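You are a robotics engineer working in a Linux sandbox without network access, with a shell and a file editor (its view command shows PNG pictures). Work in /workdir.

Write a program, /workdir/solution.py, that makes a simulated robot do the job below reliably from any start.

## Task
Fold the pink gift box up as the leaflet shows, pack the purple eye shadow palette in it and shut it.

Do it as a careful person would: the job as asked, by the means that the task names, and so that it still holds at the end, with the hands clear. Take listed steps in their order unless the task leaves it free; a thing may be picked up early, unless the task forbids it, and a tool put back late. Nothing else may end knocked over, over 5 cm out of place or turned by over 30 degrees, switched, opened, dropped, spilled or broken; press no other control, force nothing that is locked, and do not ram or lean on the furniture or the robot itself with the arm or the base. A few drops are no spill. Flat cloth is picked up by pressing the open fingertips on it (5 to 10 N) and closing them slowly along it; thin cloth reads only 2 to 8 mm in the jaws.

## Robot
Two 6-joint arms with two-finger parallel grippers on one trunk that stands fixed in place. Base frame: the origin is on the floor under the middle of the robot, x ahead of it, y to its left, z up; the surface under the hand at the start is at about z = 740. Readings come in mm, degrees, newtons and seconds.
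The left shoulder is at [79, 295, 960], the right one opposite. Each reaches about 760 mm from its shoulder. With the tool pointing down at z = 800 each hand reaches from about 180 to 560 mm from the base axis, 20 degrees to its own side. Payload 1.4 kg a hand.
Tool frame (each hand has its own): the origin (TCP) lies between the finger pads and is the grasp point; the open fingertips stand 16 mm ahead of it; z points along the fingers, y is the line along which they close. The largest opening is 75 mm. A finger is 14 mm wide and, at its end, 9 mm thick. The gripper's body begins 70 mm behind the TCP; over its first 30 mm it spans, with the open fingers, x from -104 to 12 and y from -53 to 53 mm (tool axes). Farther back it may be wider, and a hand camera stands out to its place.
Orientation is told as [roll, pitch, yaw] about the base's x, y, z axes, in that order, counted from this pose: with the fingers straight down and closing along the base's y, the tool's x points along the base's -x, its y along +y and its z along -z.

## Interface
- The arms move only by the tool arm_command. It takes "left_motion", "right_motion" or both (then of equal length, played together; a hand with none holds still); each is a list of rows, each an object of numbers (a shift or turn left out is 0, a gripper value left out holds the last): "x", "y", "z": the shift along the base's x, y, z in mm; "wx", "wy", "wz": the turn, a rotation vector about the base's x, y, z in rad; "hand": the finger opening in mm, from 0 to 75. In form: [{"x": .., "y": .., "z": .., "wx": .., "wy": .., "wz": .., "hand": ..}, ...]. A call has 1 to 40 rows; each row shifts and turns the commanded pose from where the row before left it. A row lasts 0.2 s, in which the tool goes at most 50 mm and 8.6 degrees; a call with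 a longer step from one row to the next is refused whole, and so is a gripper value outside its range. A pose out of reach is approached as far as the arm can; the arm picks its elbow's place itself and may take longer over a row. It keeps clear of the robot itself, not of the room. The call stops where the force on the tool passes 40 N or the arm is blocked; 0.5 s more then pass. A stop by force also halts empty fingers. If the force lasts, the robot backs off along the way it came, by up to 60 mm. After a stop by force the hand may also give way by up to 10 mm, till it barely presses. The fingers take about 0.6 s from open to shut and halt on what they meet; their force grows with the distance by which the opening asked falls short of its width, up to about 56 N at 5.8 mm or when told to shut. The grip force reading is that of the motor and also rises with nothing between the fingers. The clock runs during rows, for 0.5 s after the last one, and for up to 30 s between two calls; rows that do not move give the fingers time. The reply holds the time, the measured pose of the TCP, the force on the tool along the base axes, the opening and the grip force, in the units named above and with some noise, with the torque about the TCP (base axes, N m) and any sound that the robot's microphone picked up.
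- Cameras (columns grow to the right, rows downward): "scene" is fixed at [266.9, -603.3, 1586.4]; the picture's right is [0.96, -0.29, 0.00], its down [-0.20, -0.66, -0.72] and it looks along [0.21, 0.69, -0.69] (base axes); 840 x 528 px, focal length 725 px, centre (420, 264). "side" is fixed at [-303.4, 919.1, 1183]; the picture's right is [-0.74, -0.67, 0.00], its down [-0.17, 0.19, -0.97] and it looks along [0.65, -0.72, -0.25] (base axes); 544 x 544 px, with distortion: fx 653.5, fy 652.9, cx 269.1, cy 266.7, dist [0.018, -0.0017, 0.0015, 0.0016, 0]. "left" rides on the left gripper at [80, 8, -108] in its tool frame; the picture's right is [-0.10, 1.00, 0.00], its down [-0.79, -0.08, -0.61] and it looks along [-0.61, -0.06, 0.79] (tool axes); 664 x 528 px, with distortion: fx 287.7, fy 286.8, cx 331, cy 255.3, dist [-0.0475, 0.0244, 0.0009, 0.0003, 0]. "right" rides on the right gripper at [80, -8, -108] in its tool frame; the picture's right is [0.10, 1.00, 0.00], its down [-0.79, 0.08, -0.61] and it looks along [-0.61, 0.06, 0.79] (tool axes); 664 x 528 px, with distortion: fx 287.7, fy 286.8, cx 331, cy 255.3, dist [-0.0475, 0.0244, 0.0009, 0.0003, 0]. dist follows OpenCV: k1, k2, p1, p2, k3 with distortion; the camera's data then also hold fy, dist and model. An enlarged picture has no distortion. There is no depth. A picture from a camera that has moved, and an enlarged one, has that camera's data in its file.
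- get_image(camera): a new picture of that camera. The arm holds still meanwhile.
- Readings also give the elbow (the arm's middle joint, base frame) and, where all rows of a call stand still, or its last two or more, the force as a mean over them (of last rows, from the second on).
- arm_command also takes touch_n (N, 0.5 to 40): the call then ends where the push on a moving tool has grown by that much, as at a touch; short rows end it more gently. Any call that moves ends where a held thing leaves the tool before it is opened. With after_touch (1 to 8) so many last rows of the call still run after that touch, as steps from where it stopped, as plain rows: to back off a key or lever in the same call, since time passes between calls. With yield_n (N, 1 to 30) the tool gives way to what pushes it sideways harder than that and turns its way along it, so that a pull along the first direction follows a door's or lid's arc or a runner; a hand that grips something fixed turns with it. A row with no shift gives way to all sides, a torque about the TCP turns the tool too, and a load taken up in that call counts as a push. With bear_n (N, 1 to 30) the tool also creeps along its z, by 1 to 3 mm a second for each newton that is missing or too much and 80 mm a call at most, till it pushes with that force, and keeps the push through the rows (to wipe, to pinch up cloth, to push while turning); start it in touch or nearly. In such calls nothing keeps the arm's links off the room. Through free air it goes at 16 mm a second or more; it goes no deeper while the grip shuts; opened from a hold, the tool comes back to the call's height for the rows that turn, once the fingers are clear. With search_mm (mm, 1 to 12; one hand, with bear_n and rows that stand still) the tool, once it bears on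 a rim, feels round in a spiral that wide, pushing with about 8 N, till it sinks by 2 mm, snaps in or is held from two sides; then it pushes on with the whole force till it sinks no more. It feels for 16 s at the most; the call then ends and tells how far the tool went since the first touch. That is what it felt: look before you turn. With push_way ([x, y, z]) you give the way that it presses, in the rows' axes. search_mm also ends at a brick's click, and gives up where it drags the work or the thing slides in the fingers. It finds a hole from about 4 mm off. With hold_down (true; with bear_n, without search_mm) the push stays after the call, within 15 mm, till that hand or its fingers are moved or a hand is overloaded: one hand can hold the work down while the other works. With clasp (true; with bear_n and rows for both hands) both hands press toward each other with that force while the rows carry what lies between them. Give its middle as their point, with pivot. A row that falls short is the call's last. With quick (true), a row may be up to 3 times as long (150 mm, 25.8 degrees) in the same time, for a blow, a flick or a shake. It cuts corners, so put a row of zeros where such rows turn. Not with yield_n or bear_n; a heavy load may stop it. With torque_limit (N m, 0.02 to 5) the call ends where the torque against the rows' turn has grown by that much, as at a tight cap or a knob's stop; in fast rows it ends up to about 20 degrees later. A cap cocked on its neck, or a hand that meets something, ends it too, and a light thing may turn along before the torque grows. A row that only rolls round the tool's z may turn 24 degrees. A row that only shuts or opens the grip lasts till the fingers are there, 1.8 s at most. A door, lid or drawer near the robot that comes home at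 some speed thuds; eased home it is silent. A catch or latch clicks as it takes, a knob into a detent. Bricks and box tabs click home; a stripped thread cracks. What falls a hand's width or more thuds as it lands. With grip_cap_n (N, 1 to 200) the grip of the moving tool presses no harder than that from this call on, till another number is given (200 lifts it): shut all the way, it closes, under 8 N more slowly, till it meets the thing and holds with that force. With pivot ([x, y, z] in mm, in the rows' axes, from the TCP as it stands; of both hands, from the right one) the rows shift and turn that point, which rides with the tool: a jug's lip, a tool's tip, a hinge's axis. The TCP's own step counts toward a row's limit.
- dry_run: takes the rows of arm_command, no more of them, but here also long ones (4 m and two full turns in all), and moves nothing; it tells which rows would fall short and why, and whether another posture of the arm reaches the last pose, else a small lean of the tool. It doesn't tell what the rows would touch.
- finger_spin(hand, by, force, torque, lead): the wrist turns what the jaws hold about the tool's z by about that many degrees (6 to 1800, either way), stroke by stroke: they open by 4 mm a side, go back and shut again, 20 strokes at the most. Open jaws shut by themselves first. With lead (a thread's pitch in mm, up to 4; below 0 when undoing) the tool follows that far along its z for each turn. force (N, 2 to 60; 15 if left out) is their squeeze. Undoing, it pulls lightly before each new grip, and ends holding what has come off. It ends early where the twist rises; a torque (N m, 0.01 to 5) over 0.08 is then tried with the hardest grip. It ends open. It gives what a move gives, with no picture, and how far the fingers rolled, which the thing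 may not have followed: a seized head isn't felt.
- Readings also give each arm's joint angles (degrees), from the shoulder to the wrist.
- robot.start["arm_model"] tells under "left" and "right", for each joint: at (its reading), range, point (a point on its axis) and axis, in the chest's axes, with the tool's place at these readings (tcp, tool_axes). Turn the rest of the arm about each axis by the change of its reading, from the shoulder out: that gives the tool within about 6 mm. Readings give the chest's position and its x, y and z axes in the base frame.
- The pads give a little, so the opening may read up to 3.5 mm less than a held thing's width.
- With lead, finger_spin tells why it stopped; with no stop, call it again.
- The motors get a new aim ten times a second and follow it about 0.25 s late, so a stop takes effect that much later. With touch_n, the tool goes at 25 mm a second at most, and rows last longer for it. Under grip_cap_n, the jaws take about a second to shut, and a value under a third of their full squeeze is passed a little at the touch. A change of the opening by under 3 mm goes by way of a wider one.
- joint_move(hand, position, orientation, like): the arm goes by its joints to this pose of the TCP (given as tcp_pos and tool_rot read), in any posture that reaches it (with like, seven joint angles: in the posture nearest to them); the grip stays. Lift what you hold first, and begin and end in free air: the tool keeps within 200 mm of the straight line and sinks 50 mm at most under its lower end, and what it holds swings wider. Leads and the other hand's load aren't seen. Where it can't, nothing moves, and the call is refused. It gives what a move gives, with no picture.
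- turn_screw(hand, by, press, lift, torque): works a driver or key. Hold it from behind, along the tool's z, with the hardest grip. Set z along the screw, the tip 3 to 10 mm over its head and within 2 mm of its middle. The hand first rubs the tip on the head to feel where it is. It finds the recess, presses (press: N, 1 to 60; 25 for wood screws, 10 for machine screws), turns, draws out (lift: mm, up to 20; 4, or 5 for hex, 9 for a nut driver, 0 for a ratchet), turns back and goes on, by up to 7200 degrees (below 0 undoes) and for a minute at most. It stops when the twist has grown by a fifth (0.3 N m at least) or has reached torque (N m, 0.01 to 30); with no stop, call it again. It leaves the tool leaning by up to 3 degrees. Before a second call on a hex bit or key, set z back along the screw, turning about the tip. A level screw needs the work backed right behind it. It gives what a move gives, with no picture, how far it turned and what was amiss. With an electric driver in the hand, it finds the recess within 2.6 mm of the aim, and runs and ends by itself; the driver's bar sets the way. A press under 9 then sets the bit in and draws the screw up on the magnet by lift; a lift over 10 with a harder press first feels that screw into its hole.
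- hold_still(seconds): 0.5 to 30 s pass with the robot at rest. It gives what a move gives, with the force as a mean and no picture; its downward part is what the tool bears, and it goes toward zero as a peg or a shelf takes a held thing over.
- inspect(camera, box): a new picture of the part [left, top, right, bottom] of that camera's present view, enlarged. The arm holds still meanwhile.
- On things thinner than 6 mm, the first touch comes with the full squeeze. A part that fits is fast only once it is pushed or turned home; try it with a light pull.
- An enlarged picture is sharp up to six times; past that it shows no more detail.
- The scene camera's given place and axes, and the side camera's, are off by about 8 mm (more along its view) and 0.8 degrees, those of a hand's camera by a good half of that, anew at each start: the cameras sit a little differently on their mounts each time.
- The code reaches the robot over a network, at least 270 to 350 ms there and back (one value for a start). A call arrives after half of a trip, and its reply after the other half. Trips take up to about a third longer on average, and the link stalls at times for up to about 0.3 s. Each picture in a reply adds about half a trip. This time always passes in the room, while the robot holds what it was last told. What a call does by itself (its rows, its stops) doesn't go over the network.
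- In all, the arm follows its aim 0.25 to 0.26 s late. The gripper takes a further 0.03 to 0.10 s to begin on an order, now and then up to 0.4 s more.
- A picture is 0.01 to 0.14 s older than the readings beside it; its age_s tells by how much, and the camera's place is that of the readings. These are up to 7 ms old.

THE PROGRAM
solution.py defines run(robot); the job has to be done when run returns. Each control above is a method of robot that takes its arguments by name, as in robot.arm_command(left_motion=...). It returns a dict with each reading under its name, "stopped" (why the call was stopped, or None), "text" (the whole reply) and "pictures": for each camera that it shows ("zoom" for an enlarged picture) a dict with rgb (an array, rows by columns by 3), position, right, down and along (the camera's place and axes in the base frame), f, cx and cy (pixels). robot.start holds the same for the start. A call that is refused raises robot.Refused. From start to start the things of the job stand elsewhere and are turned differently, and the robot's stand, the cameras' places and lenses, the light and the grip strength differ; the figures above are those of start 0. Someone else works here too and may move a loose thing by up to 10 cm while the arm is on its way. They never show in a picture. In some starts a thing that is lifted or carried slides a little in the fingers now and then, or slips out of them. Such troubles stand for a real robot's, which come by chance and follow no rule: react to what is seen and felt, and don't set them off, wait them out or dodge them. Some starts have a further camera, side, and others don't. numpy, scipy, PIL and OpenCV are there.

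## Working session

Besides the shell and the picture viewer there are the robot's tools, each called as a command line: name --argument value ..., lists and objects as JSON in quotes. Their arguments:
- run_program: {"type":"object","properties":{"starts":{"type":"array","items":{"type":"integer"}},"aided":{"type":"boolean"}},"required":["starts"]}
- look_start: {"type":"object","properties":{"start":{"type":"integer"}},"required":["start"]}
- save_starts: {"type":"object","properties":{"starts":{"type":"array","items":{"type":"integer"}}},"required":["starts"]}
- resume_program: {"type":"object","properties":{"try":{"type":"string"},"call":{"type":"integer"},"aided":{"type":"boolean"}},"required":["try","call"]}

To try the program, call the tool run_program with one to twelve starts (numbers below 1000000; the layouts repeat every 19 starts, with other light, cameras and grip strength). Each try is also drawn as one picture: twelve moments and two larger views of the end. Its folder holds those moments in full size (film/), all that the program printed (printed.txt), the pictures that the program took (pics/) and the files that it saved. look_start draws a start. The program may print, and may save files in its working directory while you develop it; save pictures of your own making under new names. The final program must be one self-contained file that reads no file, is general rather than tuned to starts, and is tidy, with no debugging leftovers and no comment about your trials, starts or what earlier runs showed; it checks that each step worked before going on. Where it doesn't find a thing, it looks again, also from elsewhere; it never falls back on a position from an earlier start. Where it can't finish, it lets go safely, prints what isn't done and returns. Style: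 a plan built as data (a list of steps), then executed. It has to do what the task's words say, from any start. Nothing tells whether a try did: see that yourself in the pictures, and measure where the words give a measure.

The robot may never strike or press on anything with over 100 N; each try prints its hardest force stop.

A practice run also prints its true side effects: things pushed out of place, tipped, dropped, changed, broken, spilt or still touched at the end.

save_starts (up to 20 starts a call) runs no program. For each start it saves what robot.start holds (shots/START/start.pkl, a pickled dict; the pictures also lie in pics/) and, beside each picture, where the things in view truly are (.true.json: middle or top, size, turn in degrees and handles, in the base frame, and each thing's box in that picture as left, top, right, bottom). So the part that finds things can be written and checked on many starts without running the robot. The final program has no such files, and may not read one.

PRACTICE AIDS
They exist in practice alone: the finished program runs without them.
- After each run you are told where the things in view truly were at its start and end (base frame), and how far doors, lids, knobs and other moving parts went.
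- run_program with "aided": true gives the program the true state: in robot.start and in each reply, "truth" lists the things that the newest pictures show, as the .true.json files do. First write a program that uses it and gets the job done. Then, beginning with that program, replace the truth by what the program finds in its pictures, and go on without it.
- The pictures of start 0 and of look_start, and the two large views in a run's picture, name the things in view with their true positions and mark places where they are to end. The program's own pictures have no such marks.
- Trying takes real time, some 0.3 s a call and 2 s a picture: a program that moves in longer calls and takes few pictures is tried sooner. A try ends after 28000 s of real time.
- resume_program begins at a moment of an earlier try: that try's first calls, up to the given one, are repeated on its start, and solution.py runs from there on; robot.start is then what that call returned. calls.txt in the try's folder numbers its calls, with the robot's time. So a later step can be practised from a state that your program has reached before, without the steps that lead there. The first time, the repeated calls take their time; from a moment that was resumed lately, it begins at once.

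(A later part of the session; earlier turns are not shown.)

```bash
cd /workdir; cat skills.py
```

```text
from core import *
sind=lambda a:np.sin(np.radians(a)); cosd=lambda a:np.cos(np.radians(a))
CARD=3.0; OTHER={'left':'right','right':'left'}
FLAPS={'sideR':((76.5,0),0,43,106),'sideL':((-76.5,0),180,43,106),'wingR':((72,163),0,35,90),'wingL':((-72,163),180,35,90),'flap':((0,202.5),90,34.2,134),'inner':((0,-103),-90,44,148),'front':((0,-56.6),-90,48,153)}
def flat(p): return shift(p[0],p[1],TABLE)@rz(p[2])
wrap=lambda a:(a+180)%360-180
def stance(p,plates,lean=(0,0)):
    """Fingertips at p, their wide edge toward a heading, the hand leaning by a vector of degrees."""
    return twist(np.r_[p,-lean[1],lean[0],0])@rz(plates)@DOWN
class Worker:
    def __init__(s,body,eyes): s.body,s.eyes,s.arms=body,eyes,body.arms; s.verbose=1
    def go(s,hand,*ways,cap=None): return s.body.move(cap,**{hand:list(ways)})
    def fly(s,hand,*ways,cap=None): return s.body.free(cap,**{hand:list(ways)})
    def show(s,tag,hand,H,*names):
        if not s.verbose: return
        a=s.arms[hand]; T=inv(H)@a.pose(); r=s.body.robot
        print(r.calls,tag,T[:3,3].round(),'tilt %.0f'%np.degrees(np.arcsin(T[0,2])),'F',(H[:3,:3].T@a.force()).round(),'w %.1f g %.0f'%(a.width,s.body.reply[hand+'_grasp_force']),r.ang(*names+(('top','front') if 'inner' in names else ())).replace('fear','f').replace('side','s'),r.box().round() if s.verbose>1 or tag!='curl' else '')
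    def hinge(s,name):
        (x,y),turn,*_=FLAPS[name]
        return s.eyes.base()@shift(x,y,CARD/2)@rz(turn)
    def grip_side(s,hand,poses,options=(90,-90)):
        arm=s.arms[hand]
        return max((rz(g)@DOWN for g in options),key=lambda G:min(arm.margin(T@G) for T in poses))
    def travel(s,hand,T,opening=None,height=815):
        """Up, over (turning the wrist the way its range allows) and down to T."""
        arm=s.arms[hand]; a,b=arm.goal,T; Z=np.zeros(6)
        near=np.linalg.norm(gap(a,b)[:2])<25 and np.linalg.norm(gap(a,b)[3:])<40
        def top(P):
            for pull in np.arange(0,.3,.02):
                U=shift(*(arm.root[:2,3]-P[:2,3])*pull,max(0,height-P[2,3]))@P
                if arm.margin(U)>2: return U
            raise Trouble('no way for the %s arm'%hand)
        ways=[]
        if not near:
            a,b=top(a),top(b); qa,qb=arm.plan(a,Z)[0],arm.plan(b,Z)[0]
            ways=[Way(a,speed=150)]
            n=int(np.abs(qb-qa).max()//15)+1
            for u in np.arange(1,n+1)/n:
                q=qa+u*(qb-qa); ways.append(Way(top(arm.true_pose(q,arm.levers(q)[1])),opening=opening,speed=200))
        return s.fly(hand,*ways,Way(T,opening=opening,speed=120))
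    def lift(s,hand,name,P=20,cap=15,to=45,hold=0,a=-5):
        """Grip a flat flap between its edge and its crease and roll it up."""
        D=FLAPS[name][2]; H=s.hinge(name); arm=s.arms[hand]
        G=s.grip_side(hand,[H@ry(-t) for t in(0,to)])
        span=lambda t,w,z=1.5:H@shift(a-8,0,z)@ry(-t)@shift(8+w/2)@G
        press=lambda t,w,x,p=P,fx=0,**k:Way(span(t,w),H[:3,:3]@vec(-fx,0,-p),at=apply(H,[x,0,1.5]),**k)
        w0=D-a+9
        s.travel(hand,span(-3,w0,12),w0); s.body.settle(hand)
        s.go(hand,Way(span(-3,w0,1),speed=30),press(-3,w0,a+14))
        s.go(hand,press(-3,D-a,a+14,fx=2,opening=0,time=.6),cap=cap); s.show('shut',hand,H,name)
        w=arm.width
        s.go(hand,*[press(t,w,a-6,fx=3,speed=50) for t in np.linspace(0,to,5)]); s.show('roll',hand,H,name)
        if hold: s.body.take(s.body.robot.hold_still(seconds=hold)); s.show('held',hand,H,name)
        w=arm.width; T=arm.pose()
        s.go(hand,Way(arm.goal,arm.push,opening=w+25),Way(T,speed=100),cap=200)
        s.fly(hand,Way(shift(*H[:3,:3]@vec(10,0,40))@T,speed=100)); s.show('free',hand,H,name)
    def prise(s,hand,name,rest,P=22,cap=15,fx=3,top=90,speed=50,span0=76,tmax=60,first=38,hold=0,off=0):
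        """One fingertip stands on the card, the other takes the flap's edge and rolls it up."""
        D=FLAPS[name][2]; H=s.hinge(name); arm=s.arms[hand]
        G=s.grip_side(hand,[H@ry(-t) for t in(0,min(45,tmax))])@shift(off)
        span=lambda a,t,w,z=1.5:H@shift(a,0,z)@ry(-t)@shift(8+w/2)@G
        down=lambda p,x=0:H[:3,:3]@vec(x,0,-p); at=lambda x:apply(H,[x,G[1,3],1.5])
        edge=D*cosd(rest); a=edge-span0; lift=max(D*sind(rest)-1,0); w0=span0-1
        def hook(a,phi):
            E=vec(D*cosd(phi)+1.5*sind(phi)-a,D*sind(phi)-1.5*cosd(phi)-1.5); d=np.linalg.norm(E)
            t=min(tmax,np.degrees(np.arctan2(E[1],E[0])-np.arcsin(lift/d)))
            return t,E@(cosd(t),sind(t))-8
        s.travel(hand,span(a,-3,w0,12+lift),w0)
        s.go(hand,Way(span(a,-3,w0,1),speed=30),Way(span(a,-3,w0,1),down(P),at=at(a+22)))
        s.go(hand,Way(span(a,-3,edge-8-a),down(P,-fx),opening=0,at=at(a+22),time=.6),cap=cap); s.show('shut',hand,H,name)
        a=edge-8-arm.width
        angles=np.linspace(3,first,4) if rest<5 else np.linspace(rest+3,top,6)
        ok=s.go(hand,*[Way(span(a,*hook(a,phi)),down(P-max(0,phi-50)/10,-fx),at=at(a+2),speed=speed) for phi in angles]); s.show('roll',hand,H,name)
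        if hold: s.body.take(s.body.robot.hold_still(seconds=hold)); s.show('held',hand,H,name)
        T=arm.pose()
        s.go(hand,Way(arm.goal,arm.push,opening=75),Way(T,speed=100),cap=200)
        s.fly(hand,Way(shift(z=25)@T,speed=100),Way(span(-25,0,75,55),speed=100)); s.show('free',hand,H,name)
    def bend(s,hand,name,rest,to=143,hold=0,r=18):
        """Pinch the flap and bend it over with the wrist."""
        H=s.hinge(name); arm=s.arms[hand]
        G=s.grip_side(hand,[H@ry(-t) for t in(-25,to-90)])
        pin=lambda phi,r=r:H@ry(90-phi)@shift(z=r)@G; down=lambda p:vec(0,0,-p); at=H[:3,3]
        phi=min(rest+18,90)
        s.travel(hand,pin(phi,62),46)
        s.go(hand,*s.shut(pin(phi),46),cap=200); s.show('pinch',hand,H,name)
        M=lambda p:-H[:3,1]*7.8*(.425*p+7.5)*np.clip((p-rest)/40,0,1)
        s.go(hand,*[Way(pin(p),down(7),at=at,moment=M(p),speed=70) for p in np.linspace(phi+5,to,6)]); s.show('bent',hand,H,name)
        if hold: s.body.take(s.body.robot.hold_still(seconds=hold)); s.show('held',hand,H,name)
        back=.575*(to-13)+5
        s.go(hand,*[Way(pin(p),down(4),at=at,speed=90) for p in np.linspace(to-10,back,4)],Way(pin(back),opening=40,time=.6))
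        s.fly(hand,Way(pin(back,62),speed=100)); s.show('free',hand,H,name)
    def crush(s,hand,name,rest,to=160,hold=10):
        """Closed fingertips stand on the flap's edge and press it nearly flat, so that it springs back upright."""
        D=FLAPS[name][2]; H=s.hinge(name); arm=s.arms[hand]; R=H[:3,:3]
        edge=lambda a:H@shift(D*cosd(a)+1.5,0,D*sind(a)+1.5*abs(cosd(a)))
        G=s.grip_side(hand,[edge(rest)@shift(z=20),edge(to)])
        def press(a,rest,**k):
            x,z=D*cosd(a),D*sind(a); M=FLAPS[name][3]*.077*min(a-rest,.425*a+7.5)
            down=np.interp(a,(80,120),(5,max(8,M/(-x+z*.15)))) if a>90 else np.interp(a,(70,90),(3,7))
            return Way(edge(a)@G,R@vec(np.clip((-x*down-M)/z,-.4*down,.3*down),0,-down),**k)
        s.travel(hand,shift(z=12)@edge(rest)@G,0); s.body.settle(hand)
        s.go(hand,Way(edge(rest)@G,speed=30),*[press(a,rest,time=.4) for a in np.linspace(rest,to,9)]); s.show('flat',hand,H,name)
        if hold: s.body.take(s.body.robot.hold_still(seconds=hold)); s.show('held',hand,H,name)
        rest=.58*to
        s.go(hand,*[press(a,rest,time=.4) for a in np.linspace(to,rest,5)[1:]],Way(edge(rest)@G))
        s.fly(hand,Way(shift(z=25)@edge(rest)@G)); s.show('free',hand,H,name)
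    def fold(s,hand,name,to=143,hold=0):
        for _ in range(4):
            s.eyes.look(); rest=s.eyes.angle(name)
            if rest>30: break
            s.prise(hand,name,rest)
        else: raise Trouble('%s does not rise'%name)
        if to: s.bend(hand,name,rest,to,hold)
    def both(s,cap=None,**ways):
        if not s.body.move(cap,**ways): raise Trouble('a move was stopped')
    def hover(s,hand,xy,lean):
        """Closed fingertips come to stand just over a point of the blank."""
        B=s.eyes.base(); arm=s.arms[hand]
        T=max((B@stance((*xy,CARD+1),h,lean) for h in(0,180)),key=arm.margin)
        s.travel(hand,shift(z=10)@T,0); return T
    def shut(s,T,start):
        return [Way(T,opening=start),Way(T,opening=9,time=.8),Way(T,opening=0,time=.4)]
    def ear_poses(s,B,name,side=85):
        sx,sy=(1 if name[-1]=='R' else -1),(1 if name[0]=='b' else -1)
        H=B@shift(sx*76.5,sy*53.2,CARD/2)@ry(sx*(90-side))
        return lambda psi,g,z=19:H@rz(sy*(90+sx*psi))@shift(42,0,z)@rz(g)@DOWN
    def ear(s,hand,name,to=135,hold=0):
        """Pinch the ear and turn it in with the wrist, while the other hand holds the blank."""
        arm=s.arms[hand]; B=s.eyes.base(); pose=s.ear_poses(B,name,87); other=OTHER[hand]
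        out=shift(*B[:3,0]*(1 if name[-1]=='R' else -1)*32*sind(87-s.eyes.angle('side'+name[-1])))
        g=max((0,180),key=lambda g:min(arm.margin(pose(p,g)) for p in np.linspace(2,to,9)))
        K=s.hover(other,*(((0,-120),(0,-20)) if name[0]=='b' else((25,150),(0,20))))
        s.travel(hand,out@pose(2,g,58),36); s.body.settle(hand,2)
        s.go(hand,*s.shut(out@pose(2,g),36),cap=200); s.show('pinch',hand,B,name,'side'+name[-1])
        s.both(**{other:[Way(K,speed=40),Way(K,(0,0,-12))],hand:[Way(out@pose(2,g),time=1.2),Way(pose(2,g))]+[Way(pose(p,g),speed=100) for p in np.linspace(20,to,9)]}); s.show('bent',hand,B,name,'side'+name[-1])
        if hold: s.body.take(s.body.robot.hold_still(seconds=hold))
        back=.575*(to-13)+10
        s.go(hand,*[Way(pose(p,g),speed=100) for p in np.linspace(to-10,back,5)])
        s.body.free(**{other:[Way(K,speed=100),Way(shift(z=10)@K)],hand:[Way(pose(back,g),opening=26,time=.6),Way(pose(back,g,58),speed=100)]}); s.show('free',hand,B,name,'side'+name[-1])
    def shovel(s,hand,curl,to=90,hold=0,t=50):
        """One fingertip goes under the lifted inner wall and raises the whole front."""
        H=s.hinge('front'); arm=s.arms[hand]; other=OTHER[hand]; R=H[:3,:3]; way=lambda a:vec(cosd(a),0,sind(a))
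        G=s.grip_side(hand,[H@shift(x,0,z)@ry(t) for x,z in((100,10),(0,70))])
        tip=lambda x,z,**k:Way(H@shift(x,0,z)@ry(t)@shift(-27)@G,**k)
        def arc(a,m,**k):
            g=a+curl+.6*m; p=43.1*way(a)+6.6*way(a+.3*m)+18*way(g)-1.5*way(g+90)
            return tip(p[0],max(p[2],5),push=R@way(a+90+.4*(g-a))*11.6*m/np.interp(g,(35,50,130),(85,67,63)),**k)
        K=s.hover(other,(0,2),(0,25)); P=vec(0,0,-20)
        s.travel(hand,tip(106,14).T,54); s.body.settle(hand,1.5)
        s.both(**{other:[Way(K,speed=40),Way(K,P)],hand:[tip(103,4.6,push=(0,0,-2))]})
        W=[tip(76,4.6,push=R@vec(-1,0,-1),time=.8)]+[arc(a,min(a,.425*a+7.5),time=.6) for a in np.linspace(8,to,9)]
        s.both(**{hand:W,other:[Way(K,P-w.push[:3]*vec(.4,.4,0),time=w.time) for w in W]}); s.show('up',hand,H,'inner','fearL','fearR')
        if hold: s.body.take(s.body.robot.hold_still(seconds=hold))
        rest=.575*(to-13)
        s.both(**{hand:[arc(a,a-rest,time=.6) for a in np.linspace(to,rest,4)[1:]],other:[Way(K,P,time=1.8)]})
        s.body.free(**{hand:[Way(shift(*R@vec(45,0,8))@arm.goal,speed=100)],other:[Way(K,speed=100),Way(shift(z=10)@K)]}); s.show('free',hand,H,'inner','fearL','fearR')
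    def roll(s,hand,rests,reach=40,step=False,wall=81,last=133,lean=11,over=-2,gain=1.1,down=15):
        """One fingertip curls the inner wall over, the other comes to back the front wall, and they squeeze."""
        H=s.hinge('front'); arm=s.arms[hand]; other=OTHER[hand]; R=H[:3,:3]; N='inner','fearL','fearR','sideL','sideR'
        G=s.grip_side(hand,[H@shift(x,0,z)@ry(t) for x,z,t in((70,60,55),(0,15,0))])
        bent=lambda m,rest:max(rest+m,m/.5); cross=lambda p,f:p[0]*f[2]-p[2]*f[0]
        way=lambda a:vec(cosd(a),0,sind(a)); split=lambda m:(bent(m*1.15/3.1,rests[1]),bent(m,rests[2]))
        W=[]; start=sum(rests[1:])
        for curl in np.linspace(start,last,11):
            m=next(m for m in np.arange(0,90,.25) if sum(split(m))>=curl); lead=np.interp(curl,(48,62),(8,0)); spot=reach-8+lead
            a=min(wall,rests[0]+1.2*(curl-start)); top=split(m)[0]; g=a+curl
            p=43.1*way(a)+6.6*way(a+top)+spot*way(g)-1.5*way(g+90); n=way(g+90)*7.7*gain*m/spot
            f=n+way(g)*np.clip((6*(a-rests[0])-cross(p,n))/cross(p,way(g)),*np.linalg.norm(n)*vec(-.5,.5))
            t=min(50,90-a+np.interp(curl,(45,90),(22,lean)))
            w=round(min(np.interp(curl-start,(0,30),(24,48)),99 if curl<90 else (p@way(a+90)+1.5+np.interp(curl,(95,last),(12,4)))/cosd(t-90+a)))
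            if s.verbose>1: print(np.round([curl,a,t,w,f[0],f[2]]))
            W.append(Way(H@shift(*p)@ry(t)@shift(lead+w/2)@G,R@f,opening=w,at=apply(H,p),time=.6))
        K=s.hover(other,(0,85),(0,25)); P=vec(0,0,-14)
        s.travel(hand,shift(*R@vec(25,0,0))@W[0].T,24); s.body.settle(hand,1.5)
        s.both(cap=200,**{other:[Way(K,speed=40),Way(K,P)],hand:[Way(shift(*R@vec(6,0,0))@W[0].T)]})
        end=lambda t,x,h,p,M,**k:Way(H@shift(x,0,h)@ry(t)@G,(0,0,-p),moment=-H[:3,1]*M,**k)
        W+=[end(over/2+4,-9,22,down,300,opening=20,time=.8),end(over,-5,18,down,400,opening=11,time=.8),end(0,-3,16,14,450,opening=0,time=.8)]
        for part in([[w] for w in W] if step else [W]):
            s.both(**{hand:part}); s.show('curl',hand,H,*N)
        s.peak=s.eyes.angle('inner'),s.eyes.angle('top'),(inv(H)@arm.pose())[2,3]
        if step: s.body.robot.get_image(camera=hand); s.body.robot.get_image(camera=other); s.body.take(s.body.robot.hold_still(seconds=8)); s.show('held',hand,H,*N)
        if not s.latched(): return
        s.go(hand,end(0,-3,20,6,400,time=.6),end(0,-3,24,0,0,opening=22,time=1)); s.show('open',hand,H,*N)
        s.body.free(**{hand:[end(0,-3,70,0,0)],other:[Way(K,speed=100),Way(shift(z=10)@K)]}); s.show('free',hand,H,*N)
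    def latched(s): return s.eyes.angle('inner')>170 and s.eyes.angle('top')>75
    def repose(s,goal):
        """Pinch a standing side and slide the box toward a pose, as far as one wrist can."""
        B=s.eyes.base(); now=vec(B[0,3],B[1,3],np.degrees(np.arctan2(B[1,0],B[0,0]))); d=goal-now; d[2]=wrap(d[2]); best=None
        for name in('sideL','sideR'):
            rest=s.eyes.angle(name)
            if rest<50: continue
            for hand in HANDS:
                for g in(90,-90):
                    G=s.hinge(name)@ry(90-rest)@shift(z=24)@rz(g)@DOWN; arm=s.arms[hand]
                    if arm.margin(G@shift(z=-40))<4: continue
                    path=[]; q=arm.solve(G)
                    for u in np.linspace(0,1,21):
                        T=shift(z=3)@flat(now+d*vec(u*u,u*u,u))@inv(flat(now))@G
                        if arm.margin(T)<4 or abs(arm.solve(T)[5]-q[5])>60: break
                        path.append(T); q=arm.solve(T)
                    score=len(path)+min(map(arm.margin,path),default=0)/100
                    if best is None or score>best[0]: best=score,hand,G,path
        _,hand,G,path=best
        s.travel(hand,G@shift(z=-35),40); s.go(hand,*s.shut(G,40),cap=200)
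        s.go(hand,*[Way(T,speed=90) for T in path]); T=shift(z=-3)@path[-1]
        s.go(hand,Way(T,time=.4),Way(T,opening=40,time=.6)); s.fly(hand,Way(T@shift(z=-40),speed=100)); s.eyes.look(); s.show('posed',hand,B,'sideL','sideR')
        return len(path)==21
    def carry(s,hand,src,dst,width=66):
        """src, dst: poses of the palette's middle"""
        arm=s.arms[hand]
        G=max((shift(z=-5)@rz(g)@DOWN for g in(0,180)),key=lambda G:min(arm.margin(src@G),max(arm.margin(dst@rz(k)@G) for k in(0,180))))
        dst=max((dst@rz(k) for k in(0,180)),key=lambda D:arm.margin(D@G))
        s.travel(hand,shift(z=35)@src@G,75); s.body.settle(hand); s.go(hand,Way(src@G),Way(src@G,opening=0,time=1),cap=25)
        print('grip',arm.width)
        s.travel(hand,shift(z=50)@dst@G); s.body.settle(hand); s.go(hand,Way(dst@G,speed=40),Way(dst@G,opening=width,time=.8),cap=200)
        s.fly(hand,Way(shift(z=60)@dst@G,speed=80))
class Truth:
    def __init__(s,robot,off=np.zeros(3),dz=0): s.robot,s.off,s.dz=robot,off,dz
    def look(s):
        if s.robot.T['box']['at']!=s.robot.clock: s.robot.get_image(camera='scene')
    def base(s): return flat(s.robot.box()+s.off)@shift(z=s.dz)
    def angle(s,n): return s.robot.T[n]['now']+(s.robot.T['top']['now'] if n=='inner' else 0)
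```

```bash
cd /workdir; cat vis.py; cat see.py; cat lab.py; cat /tmp/t4.py; cat /tmp/t6.py; cat /tmp/t2.py
```

```text
import numpy as np, cv2
from scipy.optimize import least_squares
from xlib import *
ZB,ZT=0.7,2.3
def rv(w):
    return cv2.Rodrigues(np.asarray(w,float))[0]
def sym(*pts): return list(pts)+[(-x,y) for x,y in pts[::-1]]
def _panels():
    P={'base':(None,(0,0),(1,0),sym((76.5,-56.6),(76.5,56.6))),
       'front':('base',(0,-56.6),(-1,0),sym((77.8,-99.7),(77.8,-60.5),(76.5,-56.6))),
       'top':('front',(0,-99.7),(-1,0),sym((74,-106.3),(74,-99.7))),
       'inner':('top',(0,-106.3),(-1,0),sym((70.7,-146.9),(74,-106.3))),
       'back':('base',(0,56.6),(1,0),sym((76.5,56.6),(76.5,99.4))),
       'lid':('back',(0,99.4),(1,0),sym((72.3,99.4),(72.3,202.5))),
       'flap':('lid',(0,202.5),(1,0),sym((67,202.5),(55.2,236.7)))}
    for s,n in((1,'R'),(-1,'L')):
        m=lambda pts:[(s*x,y) for x,y in pts][::s]
        P['side'+n]=('base',(s*76.5,0),(0,-s),m([(76.5,-53.2),(119.5,-53.2),(119.5,53.2),(76.5,53.2)]))
        P['fear'+n]=('side'+n,(0,-53.2),(-1,0),m([(79.7,-108.8),(107.7,-108.8),(118,-89),(118,-53.2),(79.7,-53.2)]))
        P['bear'+n]=('side'+n,(0,53.2),(1,0),m([(79.7,53.2),(118,53.2),(118,83),(107.3,103.2),(79.7,103.2)]))
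        P['wing'+n]=('lid',(s*72,0),(0,-s),m([(72,105.5),(78,106.5),(86.3,112.3),(97,125),(107,143.7),(107,181.8),(72,195)]))
        P['tab'+n]=('inner',(0,0),(1,0),m([(26,-149.9),(58,-149.9),(59.5,-146.9),(24.5,-146.9)]))
    return P
PANELS=_panels(); NAMES=list(PANELS)
SLOTS=[[(s*24,-52),(s*60.3,-52),(s*60.3,-47.8),(s*24,-47.8)][::s] for s in(1,-1)]
def frames(ang):
    """4x4 pose of each panel in the box's frame"""
    F={}
    for n,(par,pt,ax,_) in PANELS.items():
        T=np.eye(4); a=ang.get(n,0.)
        if a:
            R=rv(np.radians(a)*A(ax[0],ax[1],0)); o=A(pt[0],pt[1],1.5); T[:3,:3]=R; T[:3,3]=o-R@o
        F[n]=T if par is None else F[par]@T
    return np.array([F[n] for n in NAMES])
def _planes(poly):
    p=np.array(poly,float); d=np.roll(p,-1,0)-p; n=np.c_[d[:,1],-d[:,0]]/np.linalg.norm(d,axis=1)[:,None]
    return np.vstack([np.c_[n,0*n[:,0]],[0,0,1],[0,0,-1]]),np.r_[(n*p).sum(1),ZT,-ZB]
PLANES=[_planes(PANELS[n][3]) for n in NAMES]
def cast(F,o,d):
    """first panel hit by rays o+t*d (box frame): distance, panel, face"""
    best=np.full(len(d),np.inf); who=np.full(len(d),-1); face=who.copy()
    for i,(N,c) in enumerate(PLANES):
        R,t=F[i,:3,:3],F[i,:3,3]; ol=(o-t)@R; den=d@(R@N.T); num=c-N@ol
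        den=np.where(np.abs(den)<1e-9,1e-9,den); tt=num/den
        ent=np.where(den<0,tt,-np.inf); tin=ent.max(1); tout=np.where(den>0,tt,np.inf).min(1)
        hit=(tin<tout)&(tin>0)&(tin<best)
        if i==0:
            q=ol+(d@R)*np.where(hit,tin,0)[:,None]; q2=ol+(d@R)*np.where(hit,tout,0)[:,None]
            ins=lambda q:(np.abs(np.abs(q[:,0])-42.15)<18.15)&(np.abs(q[:,1]+49.9)<2.1)
            hit&=~(ins(q)&ins(q2))
        best[hit]=tin[hit]; who[hit]=i; face[hit]=ent.argmax(1)[hit]
    return best,who,face
def _samples(step=5):
    out=[]
    for i,n in enumerate(NAMES):
        for poly in [PANELS[n][3]]+(SLOTS if i==0 else []):
            p=np.array(poly,float)
            for a,b in zip(p,np.roll(p,-1,0)):
                L=np.linalg.norm(b-a); k=max(1,int(round(L/step)))
                for u in (np.arange(k)+.5)/k:
                    for z in(ZB,ZT): out.append((i,*(a+u*(b-a)),z,*((b-a)/L),0))
    out=np.array(out); return out[:,0].astype(int),out[:,1:4],out[:,4:]
SP,SX,SD=_samples()
class View:
    def __init__(s,pic):
        s.f=A(pic['f'],pic.get('fy',pic['f'])); s.c=A(pic['cx'],pic['cy']); im=pic['rgb']
        if 'dist' in pic:
            K=np.array([[s.f[0],0,s.c[0]],[0,s.f[1],s.c[1]],[0,0,1]]); im=cv2.undistort(im,K,np.array(pic['dist'],float))
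        s.rgb=im; s.R=np.array([pic['right'],pic['down'],pic['along']],float).T; s.p=A(*pic['position'])
        u,_,vt=np.linalg.svd(s.R); s.R=u@vt
        b=cv2.GaussianBlur(im.astype(np.float32),(0,0),0.7); L=np.log(b+6); s.L=L
        s.g=L[...,0]+L[...,2]-2*L[...,1]; s.rb=L[...,0]-L[...,2]; s.v=b.max(2)
        S=np.clip((s.g-0.14)/0.2,-1,1); dark=np.clip((s.v-45)/25,0,1)
        s.S=np.where(S>0,S*np.clip((s.rb-0.02)/0.08,0,1)*np.maximum(dark,np.clip((s.g-0.25)/0.1,0,1)),S*np.clip((s.v-60)/25,0,1)).astype(np.float32)
    def proj(s,Pc): return s.c+s.f*Pc[...,:2]/Pc[...,2:]
    def rays(s,uv):
        d=np.c_[(uv-s.c)/s.f,np.ones(len(uv))]; return d/np.linalg.norm(d,axis=1)[:,None]
def samp(M,uv): return cv2.remap(M,uv[...,0].astype(np.float32),uv[...,1].astype(np.float32),cv2.INTER_LINEAR,borderValue=0)
def to_cam(F,R,p,idx,X): return (np.einsum('nij,nj->ni',F[idx,:3,:3],X)+F[idx,:3,3]-p)@R
def outline(v,F,R,p):
    """sample points on the outline of the box as seen by a camera at (R,p) in the box frame"""
    Pc=to_cam(F,R,p,SP,SX); k=np.where(Pc[:,2]>15)[0]; uv=v.proj(Pc[k]); h,w=v.S.shape
    ok=(uv[:,0]>4)&(uv[:,1]>4)&(uv[:,0]<w-5)&(uv[:,1]<h-5); k,uv=k[ok],uv[ok]
    t=v.proj(to_cam(F,R,p,SP[k],SX[k]+SD[k]*0.1))-uv; t/=np.linalg.norm(t,axis=1)[:,None]+1e-9; n=np.c_[t[:,1],-t[:,0]]
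    hit=lambda e:cast(F,p,v.rays(uv+e*n)@R.T)[1]>=0
    a,b=hit(0.15),hit(-0.15); n[a]*=-1; ok=(a!=b)&~hit(3)&hit(-3)
    return k[ok],uv[ok],n[ok]
def match(v,uv,n,reach):
    e=np.arange(-reach-3,reach+3.1,0.5); prof=samp(v.S,uv[:,None]+e[None,:,None]*n[:,None])
    cs=np.c_[np.zeros(len(uv)),np.cumsum(prof,1)]; j=np.arange(6,len(e)-6)
    ins=(cs[:,j]-cs[:,j-6])/6; out=(cs[:,j+7]-cs[:,j+1])/6
    sc=np.where((ins>0.35)&(out<-0.35),ins-out-0.3*np.abs(e[j])/reach,-9); b=sc.argmax(1); ok=sc.max(1)>0
    r=np.arange(len(uv)); w=prof[r[:,None],j[b][:,None]+np.arange(-5,6)]; hi=w[:,:3].max(1,keepdims=True); lo=w[:,-3:].min(1,keepdims=True)
    off=e[j[b]]-2.75+0.5*np.clip((w-lo)/(hi-lo+1e-6),0,1).sum(1)
    return ok,off
def fit(views,model,x0,sig,reaches=(30,15,8,4,3),mean=None):
    """model(x) -> (panel frames, [(R,p) of each view in the box frame])"""
    x=np.array(x0,float); mean=x.copy() if mean is None else mean; sig=np.array(sig,float)
    for reach in reaches:
        F,cams=model(x); C=[]; tot=0
        for v,(R,p) in zip(views,cams):
            k,uv,n=outline(v,F,R,p); tot+=len(k)
            if len(k): ok,off=match(v,uv,n,reach); C.append((k[ok],n[ok],((uv*n).sum(1)+off)[ok]))
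            else: C.append((k,n,np.zeros(0)))
        def res(x):
            F,cams=model(x)
            return np.concatenate([(v.proj(to_cam(F,R,p,SP[k],SX[k]))*n).sum(1)-t for v,(R,p),(k,n,t) in zip(views,cams,C)])
        for it in range(4):
            r=res(x); J=np.array([(res(x+np.eye(len(x))[i]*sig[i]*1e-3)-r)*1e3 for i in range(len(x))]).T
            c=max(0.8,reach/(2+2*it)); w=1/(1+(r/c)**2)/max(1.5,c)**2
            H=J.T@(J*w[:,None])+np.eye(len(x)); x=x-sig*np.linalg.solve(H,J.T@(w*r)+(x-mean)/sig)
    r=res(x)
    return x,dict(n=len(r),tot=tot,rms=float(np.sqrt(np.mean(np.minimum(r*r,4)))) if len(r) else 9,sd=sig*np.sqrt(np.diag(np.linalg.inv(H))),cov=np.linalg.inv(H)*np.outer(sig,sig),C=C,r=r)
def draw(v,F,R,p,scale=1):
    im=cv2.resize(np.ascontiguousarray(v.rgb[...,::-1]),None,fx=scale,fy=scale,interpolation=cv2.INTER_CUBIC)
    Pc=to_cam(F,R,p,SP,SX); k=Pc[:,2]>15; Pc=Pc[k]; d=np.linalg.norm(Pc,axis=1); t,_,_=cast(F,p,(Pc/d[:,None])@R.T)
    for u in v.proj(Pc[t>d-1.0]):
        if np.abs(u).max()<3000: cv2.circle(im,tuple(np.round((u+.5)*scale-.5).astype(int)),1,(0,255,0),-1)
    return im
from core import *
import vis
from vis import View, frames, fit, draw


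def flat(p):
    return shift(p[0], p[1], TABLE) @ rz(p[2])


class Eyes:
    def __init__(self, body):
        self.body, self.robot = body, body.robot
        self.shots = []
        self.box = None

    def view(self, camera):
        return View(self.robot.get_image(camera=camera)["pictures"][camera])

    def survey(self, hand, loose=1.0):
        """Measure the hand camera's pose over the flat blank and keep it for the calibration."""
        arm, v, F = self.body.arms[hand], self.view(hand), frames({})
        guess = inv(flat(self.box)) @ arm.pose() @ arm.camera()
        model = lambda x: (F, [((guess @ twist(x))[:3, :3], (guess @ twist(x))[:3, 3])])
        x, info = fit([v], model, np.zeros(6), vec(15, 15, 15, 4, 4, 4), (40, 30, 15, 8, 4, 3) if loose else (15, 8, 4, 3))
        good = info["n"] > 60 and info["rms"] < 0.7
        if good:
            W = np.linalg.inv(np.linalg.cholesky(info["cov"] + np.diag(vec(.5, .5, .5, .15, .15, .15) ** 2)))
            self.shots.append((hand, arm.q.copy(), arm.levers(arm.q)[1], guess @ twist(x), W))
        return good, x, info

    def calibrate(self):
        from scipy.optimize import least_squares
        arms, box0 = self.body.arms, self.box.copy()
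        def split(x):
            return {h: CAL_MEAN + CAL_SPREAD * x[24 * i:24 * i + 24] for i, h in enumerate(HANDS)}, box0 + x[48:] * vec(20, 20, 5)
        def misses(x):
            cal, box = split(x)
            B = inv(flat(box))
            return [W @ untwist(inv(seen) @ B @ arms[h].true_pose(q, w, cal[h]) @ arms[h].camera(cal[h])) for h, q, w, seen, W in self.shots]
        x0 = np.r_[np.concatenate([(arms[h].cal - CAL_MEAN) / CAL_SPREAD for h in HANDS]), 0, 0, 0]
        r = least_squares(lambda x: np.concatenate(misses(x) + [x]), x0, max_nfev=6)
        cal, self.box = split(r.x)
        for h in HANDS:
            arm = arms[h]
            q = arm.plan(arm.goal, arm.push)[0]
            arm.cal = cal[h]
            arm.goal = arm.true_pose(q, arm.levers(q)[1])
        return np.array([np.linalg.norm(m) for m in misses(r.x)])
"""my own small physics stand-in for the robot (development only)"""
import numpy as np, mujoco, cv2
from scipy.spatial.transform import Rotation as Rot
from core import *
import vis
LONG={'sideL':'left side','sideR':'right side','fearL':'left front ear','fearR':'right front ear','bearL':'left back ear','bearR':'right back ear','front':'front wall','top':'wall top','inner':'inner wall','back':'back wall','lid':'lid','flap':'lid flap','wingL':'left lid wing','wingR':'right lid wing'}
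CREASE={'side':106,'fear':38,'bear':38,'front':153,'top':178,'inner':148,'back':153,'lid':145,'flap':134,'wing':90}
S=lambda *a:' '.join('%.6f'%(x/1000) for x in np.ravel(a))
def build(mu,mut,mup):
    assets=[]
    def mesh(n,pts): assets.append('<mesh name="%s" vertex="%s"/>'%(n,S(pts))); return n
    def panel(n,org):
        par,pt,ax,poly=vis.PANELS[n]; p=np.array(poly,float)
        if n=='base': p=p*[.985,.98]
        if n[:4]=='side': p=p*[1,.99]
        o=vec(pt[0],pt[1],0)*(np.abs(np.array([ax[1],ax[0],0])))
        a=cv2.contourArea(p.astype(np.float32))
        pts=[(x-o[0],y-o[1],z) for x,y in p for z in(-1.5,1.5)]
        if n[1:4]=='ear': pts=[(x,y,z*.15 if abs(x)<80 else z) for x,y,z in pts]+[(x*1.12,y,z) for x,y,z in pts if abs(x)<80]
        g='<geom name="%s" type="mesh" mesh="%s" mass="%f" class="card"/>'%(n,mesh(n,pts),a*0.55e-6)
        kids=''.join(panel(k,o) for k in vis.PANELS if vis.PANELS[k][0]==n and k[:3]!='tab')
        j='<freejoint name="box"/>' if par is None else '<joint name="%s" axis="%d %d 0" range="-60 180" stiffness="1" frictionloss="%f" damping="%f" armature="2e-5"/>'%(n,*ax,1e-4*min(153,CREASE[n.rstrip('LR')]),3e-5*CREASE[n.rstrip('LR')])
        return '<body name="%s" pos="%s">%s%s%s</body>'%(n,S(o-org),j,g,kids)
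    def arm(h):
        s=-1 if h=='left' else 1; fl=np.radians([.2,.6,.55,.6,.3,.25])*[80,80,80,10,10,10]*.6
        J=lambda i,ax,ref=0:'<joint name="%s%d" axis="%s" ref="%f" frictionloss="%f" damping="%f" armature="%f" solimpfriction=".999 .9999 .001" solreffriction=".004 1"/>'%(h,i,ax,ref,fl[i],[5,5,5,1.,1.,.6][i],[.03,.03,.03,.002,.002,.002][i])
        I=lambda m,z:'<inertial pos="0 0 %f" mass="%f" diaginertia=".002 .002 .001"/>'%(z,m)
        def finger(k,n):
            gs=''.join(f'<geom name="{h}{n}{i}" type="box" size="{S((x1-x0)/2,t/2,(z1-z0)/2)}" pos="{S((x0+x1)/2,k*t/2,-(z0+z1)/2)}" class="hand"/>' for i,(z0,z1,x0,x1,t) in enumerate(((0,9.3,-7,7,8),(9.3,28,-31,7,8.5),(28,47,-50,8,13),(47,66,-72,10,15),(66,86,-104,12,15.5))))
            return f'<body name="{h}{n}" gravcomp="1"><joint name="{h}{n}" type="slide" axis="0 {k} 0" range="-.003 .0378" damping="150" armature=".2"/><inertial pos="0 0 -.04" mass=".07" diaginertia="1e-4 1e-4 1e-4"/>{gs}</body>'
        hand=f'''<body name="{h}hand" pos="{S(44,0,182.3)}" gravcomp="1">{I(.4,-.11)}<geom name="{h}body" type="box" size="{S(58,50,15)}" pos="{S(-46,0,-101)}" class="hand"/><geom name="{h}motor" type="cylinder" size="{S(34,45)}" pos="{S(-44,0,-160)}" class="hand"/><geom name="{h}cam" type="box" size="{S(22,22,20)}" pos="{S(88,-8*s,-138)}" class="hand"/>{finger(1,'A')}{finger(-1,'B')}</body>'''
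        b=lambda pos,j,i,inner,g='':'<body pos="%s" gravcomp="1">%s%s%s%s</body>'%(S(*pos),j,i,g,inner)
        cap=lambda L,r,n:f'<geom name="{h}{n}" type="capsule" fromto="0 0 0 0 0 {L/1000}" size="{r/1000}" class="hand"/>'
        return b((60,-300*s,960),J(0,'0 0 1'),I(.3,0),b((20,0,0),J(1,'0 1 0'),I(1.2,.13),b((0,0,264),J(2,'0 1 0',13.76),I(1,.12),b((0,0,252.2),J(3,'0 1 0',-13.76),I(.45,.04),b((0,0,74),J(4,'1 0 0'),I(.4,0),b((0,0,0),J(5,'0 0 1'),I(.1,.02),hand)),cap(74,35,'wrist')),cap(252,32,'fore'))))
    box=panel('base',vec(0,0,0)); arms=arm('left').replace('class="hand"','class="handL"')+arm('right').replace('class="hand"','class="handR"')
    act=''.join(f'<position joint="{h}{i}" kp="{k}"/>' for h in HANDS for i,k in enumerate([80,80,80,10,10,10]))+''.join(f'<position joint="{h}A" kp="{2*2*9700}" forcerange="-112 112"/>' for h in HANDS)
    eq=''.join(f'<joint joint1="{h}A" joint2="{h}B" solref=".003 1" solimp=".99 .999 .001"/>' for h in HANDS)
    eq+=''.join(f'<joint name="latch{n}" joint1="{n}" polycoef="1.5708 0 0 0 0" active="false" solref=".01 1" solimp=".99 .999 .001"/>' for n in('front','top','inner'))
    return f'''<mujoco><option timestep=".001" cone="elliptic" impratio="10" integrator="implicitfast"/><default><geom solref=".003 1" solimp=".98 .999 .0005"/>
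<default class="card"><geom friction="{mup}" contype="1" conaffinity="7"/></default><default class="handL"><geom friction="{mu}" contype="2" conaffinity="5" mass="0"/></default><default class="handR"><geom friction="{mu}" contype="4" conaffinity="3" mass="0"/></default></default>
<asset>{''.join(assets)}</asset><worldbody><geom name="table" type="plane" size="2 2 .1" pos="0 0 .74" priority="1" friction="{mut}" conaffinity="7"/>{box}<body name="pal" pos="0.4 -0.6 .749"><freejoint name="pal"/><geom name="pal" type="box" size=".048 .027 .009" mass=".08" class="card"/></body>{arms}</worldbody><equality>{eq}</equality><actuator>{act}</actuator></mujoco>'''
class Lab:
    class Refused(Exception): pass
    def __init__(s,box,ang={},k=0.003,My=.002,mu=.7,mut=.45,mup=.65,q0=None):
        s.m=m=mujoco.MjModel.from_xml_string(build(mu,mut,mup)); s.d=d=mujoco.MjData(m); s.names=list(LONG)
        s.ix=np.array([m.joint(n).qposadr[0] for n in s.names]); s.rest=np.array([float(ang.get(n,0)) for n in s.names]); s.peak=np.where(s.rest>18,s.rest/.59,np.where(s.rest>1,s.rest+13,0)); s.jid=[m.joint(n).id for n in s.names]; s.My=np.array([My*CREASE[n.rstrip('LR')] for n in s.names])
        for n in s.names: m.jnt_stiffness[m.joint(n).id]=k*CREASE[n.rstrip('LR')]; d.joint(n).qpos=np.radians(ang.get(n,0))
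        s.place('box',box,741.5)
        s.arm={}; s.cmd={}; s.asked={h:75. for h in HANDS}; s.set=dict(s.asked); s.cap={h:200 for h in HANDS}; s.log=[]; s.latched=False; s.frames=[]; s.worst={}
        for i,h in enumerate(HANDS):
            a=Arm.__new__(Arm); a.root=shift(60,300 if h=='left' else -300,960); s.arm[h]=a
            s.cmd[h]=shift(280,330 if h=='left' else -330,930)@DOWN@inv(TIP); q=np.radians(a.solve(s.cmd[h]@TIP))
            for j in range(6): d.joint(h+str(j)).qpos=q[j]
            d.ctrl[6*i:6*i+6]=q; d.joint(h+'A').qpos=d.joint(h+'B').qpos=d.ctrl[12+i]=.0375
        s.run(.2); d.time=0; s.start=s.reply()
    def place(s,n,p,z): s.d.joint(n).qpos=np.r_[p[0]/1000,p[1]/1000,z/1000,np.cos(np.radians(p[2])/2),0,0,np.sin(np.radians(p[2])/2)]
    def width(s,h): return 1000*float(s.d.joint(h+'A').qpos[0]+s.d.joint(h+'B').qpos[0])
    def q(s,h): return np.degrees([s.d.joint(h+str(j)).qpos[0] for j in range(6)])
    def angles(s): return dict(zip(s.names,np.degrees(s.d.qpos[s.ix])))
    def run(s,t,aims=None):
        d=s.d; n=int(round(t/.01)); c0=d.ctrl[:12].copy()
        for k in range(n):
            if aims is not None: d.ctrl[:12]=c0+(aims-c0)*(k+1)/n
            for i,h in enumerate(HANDS):
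                w=s.width(h); tgt=s.asked[h] if s.asked[h]>0 else -4.; v=1.25 if s.cap[h]>60 or tgt>s.set[h] else .22
                s.set[h]=max(s.set[h]+np.clip(tgt-s.set[h],-v,v),w-min(s.cap[h]*.65,56)/9.7); d.ctrl[12+i]=s.set[h]/2000
            a=np.degrees(d.qpos[s.ix]); s.peak=P=np.maximum(s.peak,a); over=np.maximum(P-14,0)
            fast=np.maximum(14,.42*P+8*np.minimum(1,over/25)); slow=np.maximum(13,.41*P)
            s.rest=np.maximum(s.rest,a-fast); s.rest+=np.clip(np.where(a-s.rest>9,P-slow-s.rest,0),0,None)*.01/3*(over>0); s.rest=np.minimum(s.rest,a+fast)
            s.m.qpos_spring[s.ix]=np.radians(s.rest); s.m.jnt_stiffness[s.jid]=s.My*(.76+.24*np.exp(-over/12))/np.radians(fast)
            if not s.latched and a[6]>80 and abs(a[7]+a[8]-180)<6 and abs(a[7]-90)<12:
                s.latched=True; d.eq_active[2:5]=1; s.log.append('click')
            mujoco.mj_step(s.m,d,10)
    def contacts(s,least=.5):
        out={}; f=np.zeros(6)
        for i,c in enumerate(s.d.contact):
            mujoco.mj_contactForce(s.m,s.d,i,f); k=tuple(sorted((s.m.geom(c.geom1).name,s.m.geom(c.geom2).name))); out[k]=out.get(k,0)+f[0]
        return {'-'.join(k).replace('left','l').replace('right','r'):round(v,1) for k,v in out.items() if v>least and not('table' in k and ('base' in k or 'pal' in k))}
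    def pose(s,n):
        b=s.d.body(n); T=shift(*(b.xpos*1000)); T[:3,:3]=b.xmat.reshape(3,3); return T
    def reply(s):
        r=dict(stopped=None,text='\n'.join(s.log),clock=round(s.d.time,1),pictures={}); s.log=[]
        for i,h in enumerate(HANDS):
            q=s.q(h); g=-1 if h=='left' else 1; T=s.arm[h].chain(q)[6]@inv(TIP)
            r[h+'_joint angles']=[g*q[0],q[1],0,q[2],q[3],g*q[4]+90,g*q[5]]; r[h+'_tcp_pos']=list(T[:3,3])
            r[h+'_tool_rot']=list(Rot.from_matrix((T@inv(DOWN))[:3,:3]).as_euler('xyz',degrees=True)); r[h+'_grip_width']=max(0,s.width(h)); r[h+'_grasp_force']=max(0,-s.d.actuator_force[12+i]/2)
        yaw=lambda T:np.degrees(np.arctan2(T[1,0],T[0,0])); B=s.pose('base'); P=s.pose('pal')
        r['truth']=[dict(name='pink gift box',centre=B[:3,3],yaw=yaw(B),tilt=np.degrees(np.arccos(min(1,B[2,2])))),dict(name='purple eye shadow palette',centre=P[:3,3],yaw=yaw(P))]+[dict(name='pink gift box '+LONG[n],now=round(a,1)) for n,a in s.angles().items()]
        return r
    def arm_command(s,left_motion=None,right_motion=None,grip_cap_n=None,**k):
        mo={'left':left_motion,'right':right_motion}
        for h in HANDS:
            if mo[h] and grip_cap_n: s.cap[h]=grip_cap_n
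        for j in range(len(left_motion or right_motion)):
            aims=s.d.ctrl[:12].copy()
            for i,h in enumerate(HANDS):
                if not mo[h]: continue
                row=mo[h][j]; v=vec(*(row.get(c,0) for c in('x','y','z','wx','wy','wz')))
                if np.linalg.norm(v[:3])>50 or np.linalg.norm(v[3:])>np.radians(8.6): raise s.Refused('row too long %s'%row)
                T=twist(np.r_[0,0,0,np.degrees(v[3:])])@s.cmd[h]; T[:3,3]=s.cmd[h][:3,3]+v[:3]; s.cmd[h]=T
                aims[6*i:6*i+6]=np.radians(s.arm[h].solve(T@TIP)); s.asked[h]=row.get('hand',s.asked[h])
            s.run(.2,aims); s.watch()
        s.run(.4); s.watch(); return s.reply()
    def watch(s):
        for h in HANDS:
            lag=np.linalg.norm((s.arm[h].chain(s.q(h))[6]@inv(TIP))[:3,3]-s.cmd[h][:3,3])
            if lag>108 and not any('lag' in l for l in s.log): s.log.append('%s lag %.0f'%(h,lag))
        for k,v in s.contacts(.05).items():
            if any(w in k for w in('body','motor','cam','wrist','fore')) and k not in s.worst: s.worst[k]=v; s.log.append('HIT %s %s'%(k,v))
        s.frames.append((s.d.time,s.d.qpos.copy(),s.angles(),s.contacts()))
    def hold_still(s,seconds): s.run(min(seconds,4)); return s.reply()
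    def get_image(s,camera): return s.reply()
    def trace(s,names,t0=0,t1=1e9,every=1):
        for t,_,a,c in [f for f in s.frames if t0<=f[0]<=t1][::every]: print('%5.1f'%t,' '.join('%s=%.0f'%(n,a[n]) for n in names),' '.join('%s:%s'%kv for kv in c.items()))
    def picture(s,times,view,half=(110,70),scale=2,cols=4,out='/tmp/m.png',low=12,skip=()):
        """view: frame whose x is right and z up; parallel rays along its +y"""
        d=mujoco.MjData(s.m); ims=[]
        for t in times:
            f=min(s.frames,key=lambda f:abs(f[0]-t)); d.qpos[:]=f[1]; mujoco.mj_kinematics(s.m,d); polys=[]
            for g in range(s.m.ngeom):
                n=s.m.geom(g).name; ty=s.m.geom_type[g]; sz=s.m.geom_size[g]
                if ty==0 or any(k in n for k in skip): continue
                if ty==7: i=s.m.geom_dataid[g]; P=s.m.mesh_vert[s.m.mesh_vertadr[i]:][:s.m.mesh_vertnum[i]]
                elif ty==6: P=np.array([(x,y,z) for x in(-1,1) for y in(-1,1) for z in(-1,1)])*sz
                else: P=np.array([(sz[0]*np.cos(a),sz[0]*np.sin(a),z*sz[1]) for a in np.arange(8)*np.pi/4 for z in(-1,1)])
                P=apply(inv(view),(P@d.geom_xmat[g].reshape(3,3).T+d.geom_xpos[g])*1000); polys.append((n,P))
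            im=np.full((2*half[1]*scale,2*half[0]*scale,3),255,np.uint8)
            px=lambda P:np.round(np.c_[P[:,0]+half[0],2*half[1]-low-P[:,2]]*scale).astype(np.int32)
            for n,P in sorted(polys,key=lambda p:-p[1][:,1].mean()):
                col=(200,0,0) if n[:4]=='left' else (0,130,0) if n[:5]=='right' else (0,0,230) if n[-1] not in 'LR' else (200,120,230)
                cv2.polylines(im,[cv2.convexHull(px(P))],True,col,1,cv2.LINE_AA)
            cv2.putText(im,'%.1f'%f[0],(3,14),0,.45,(0,0,0),1); im[:,-1]=0; im[-1]=0; ims.append(im)
        while len(ims)%cols: ims.append(ims[0]*0+255)
        cv2.imwrite(out,np.vstack([np.hstack(ims[i:i+cols]) for i in range(0,len(ims),cols)]))
def lab(box,ang={},err=0,seed=0,**k):
    import dev
    sim=Lab(box,ang,**k); robot=dev.Spy(sim); body=Body(robot); rs=np.random.RandomState(seed)
    for a in body.arms.values():
        a.cal=np.zeros(24); a.cal[12:15]=rs.randn(3)*err; a.cal[3:6]=rs.randn(3)*err*.1; a.resync(); a.lost=False; a.opening=75
    return sim,robot,body
import sys; sys.path.insert(0,'/workdir')
from lab import *; from dev import *; from skills import *
ST={'sideR':84,'sideL':84,'fearL':75,'fearR':75,'bearL':76,'bearR':76,'top':0,'inner':30.3,'front':29}
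k=eval(sys.argv[1]); ST.update(k.pop('st',{}))
sim,robot,body=lab((368,104,-10),ST,err=0); w=Worker(body,Truth(robot)); H=w.hinge('front')
w.roll('right',[max(0,robot.T[n]['now']) for n in('front','top','inner')],step=True,**k)
t=[f[0] for f in sim.frames if any('rB' in k or 'rA' in k for k in f[3])]
sim.picture(list(np.linspace(t[0],t[-1],12)),H,half=(80,55),scale=2,low=8,skip=('motor','cam','wrist','fore','side','left'))
import sys; sys.path.insert(0,'/workdir')
from lab import *; from dev import *; from skills import *
from multiprocessing import Pool
import io,contextlib
def one(k):
    ST={'sideR':88,'sideL':88,'fearL':76,'fearR':76,'bearL':76,'bearR':76,'top':1.5,'inner':23.8,'front':52}
    k=dict(k); dx,dz=k.pop('d',(0,0)); ST['sideL']=ST['sideR']=k.pop('s',82)
    sim,robot,body=lab((370,102,-13),ST,mu=.65); w=Worker(body,Truth(robot)); H=w.hinge('front'); w.verbose=0; w.hinge=lambda n:H@shift(dx,0,dz); w.latched=lambda:False
    o=io.StringIO()
    try:
        with contextlib.redirect_stdout(o): w.roll('right',[max(0,robot.T[n]['now']) for n in('front','top','inner')],**k)
    except Trouble as e: return e,
    return np.round(w.peak),o.getvalue().strip()
K=eval(sys.argv[1])
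with Pool(2) as p:
    for k,r in zip(K,p.map(one,K)): print(k,*r)
import sys; sys.path.insert(0,'/workdir')
from lab import *; from dev import *; from skills import *
ST={'sideR':84,'sideL':84,'fearL':76,'fearR':76,'bearL':76,'bearR':76}
for k in(dict(span0=66),dict(span0=72),dict(span0=60),dict(span0=66,cap=18),dict(span0=66,first=38)):
  for mu in(.5,.7):
    sim,robot,body=lab((365,105,-14),ST,mu=mu); w=Worker(body,Truth(robot)); w.verbose=0
    w.prise('left','inner',0,**{**dict(tmax=27,first=30,top=42,hold=4,speed=30),**k}); print(k,mu,sim.peak[6:9].round(),robot.ang('inner','top','fearL','fearR'),robot.box(),sim.worst)
```

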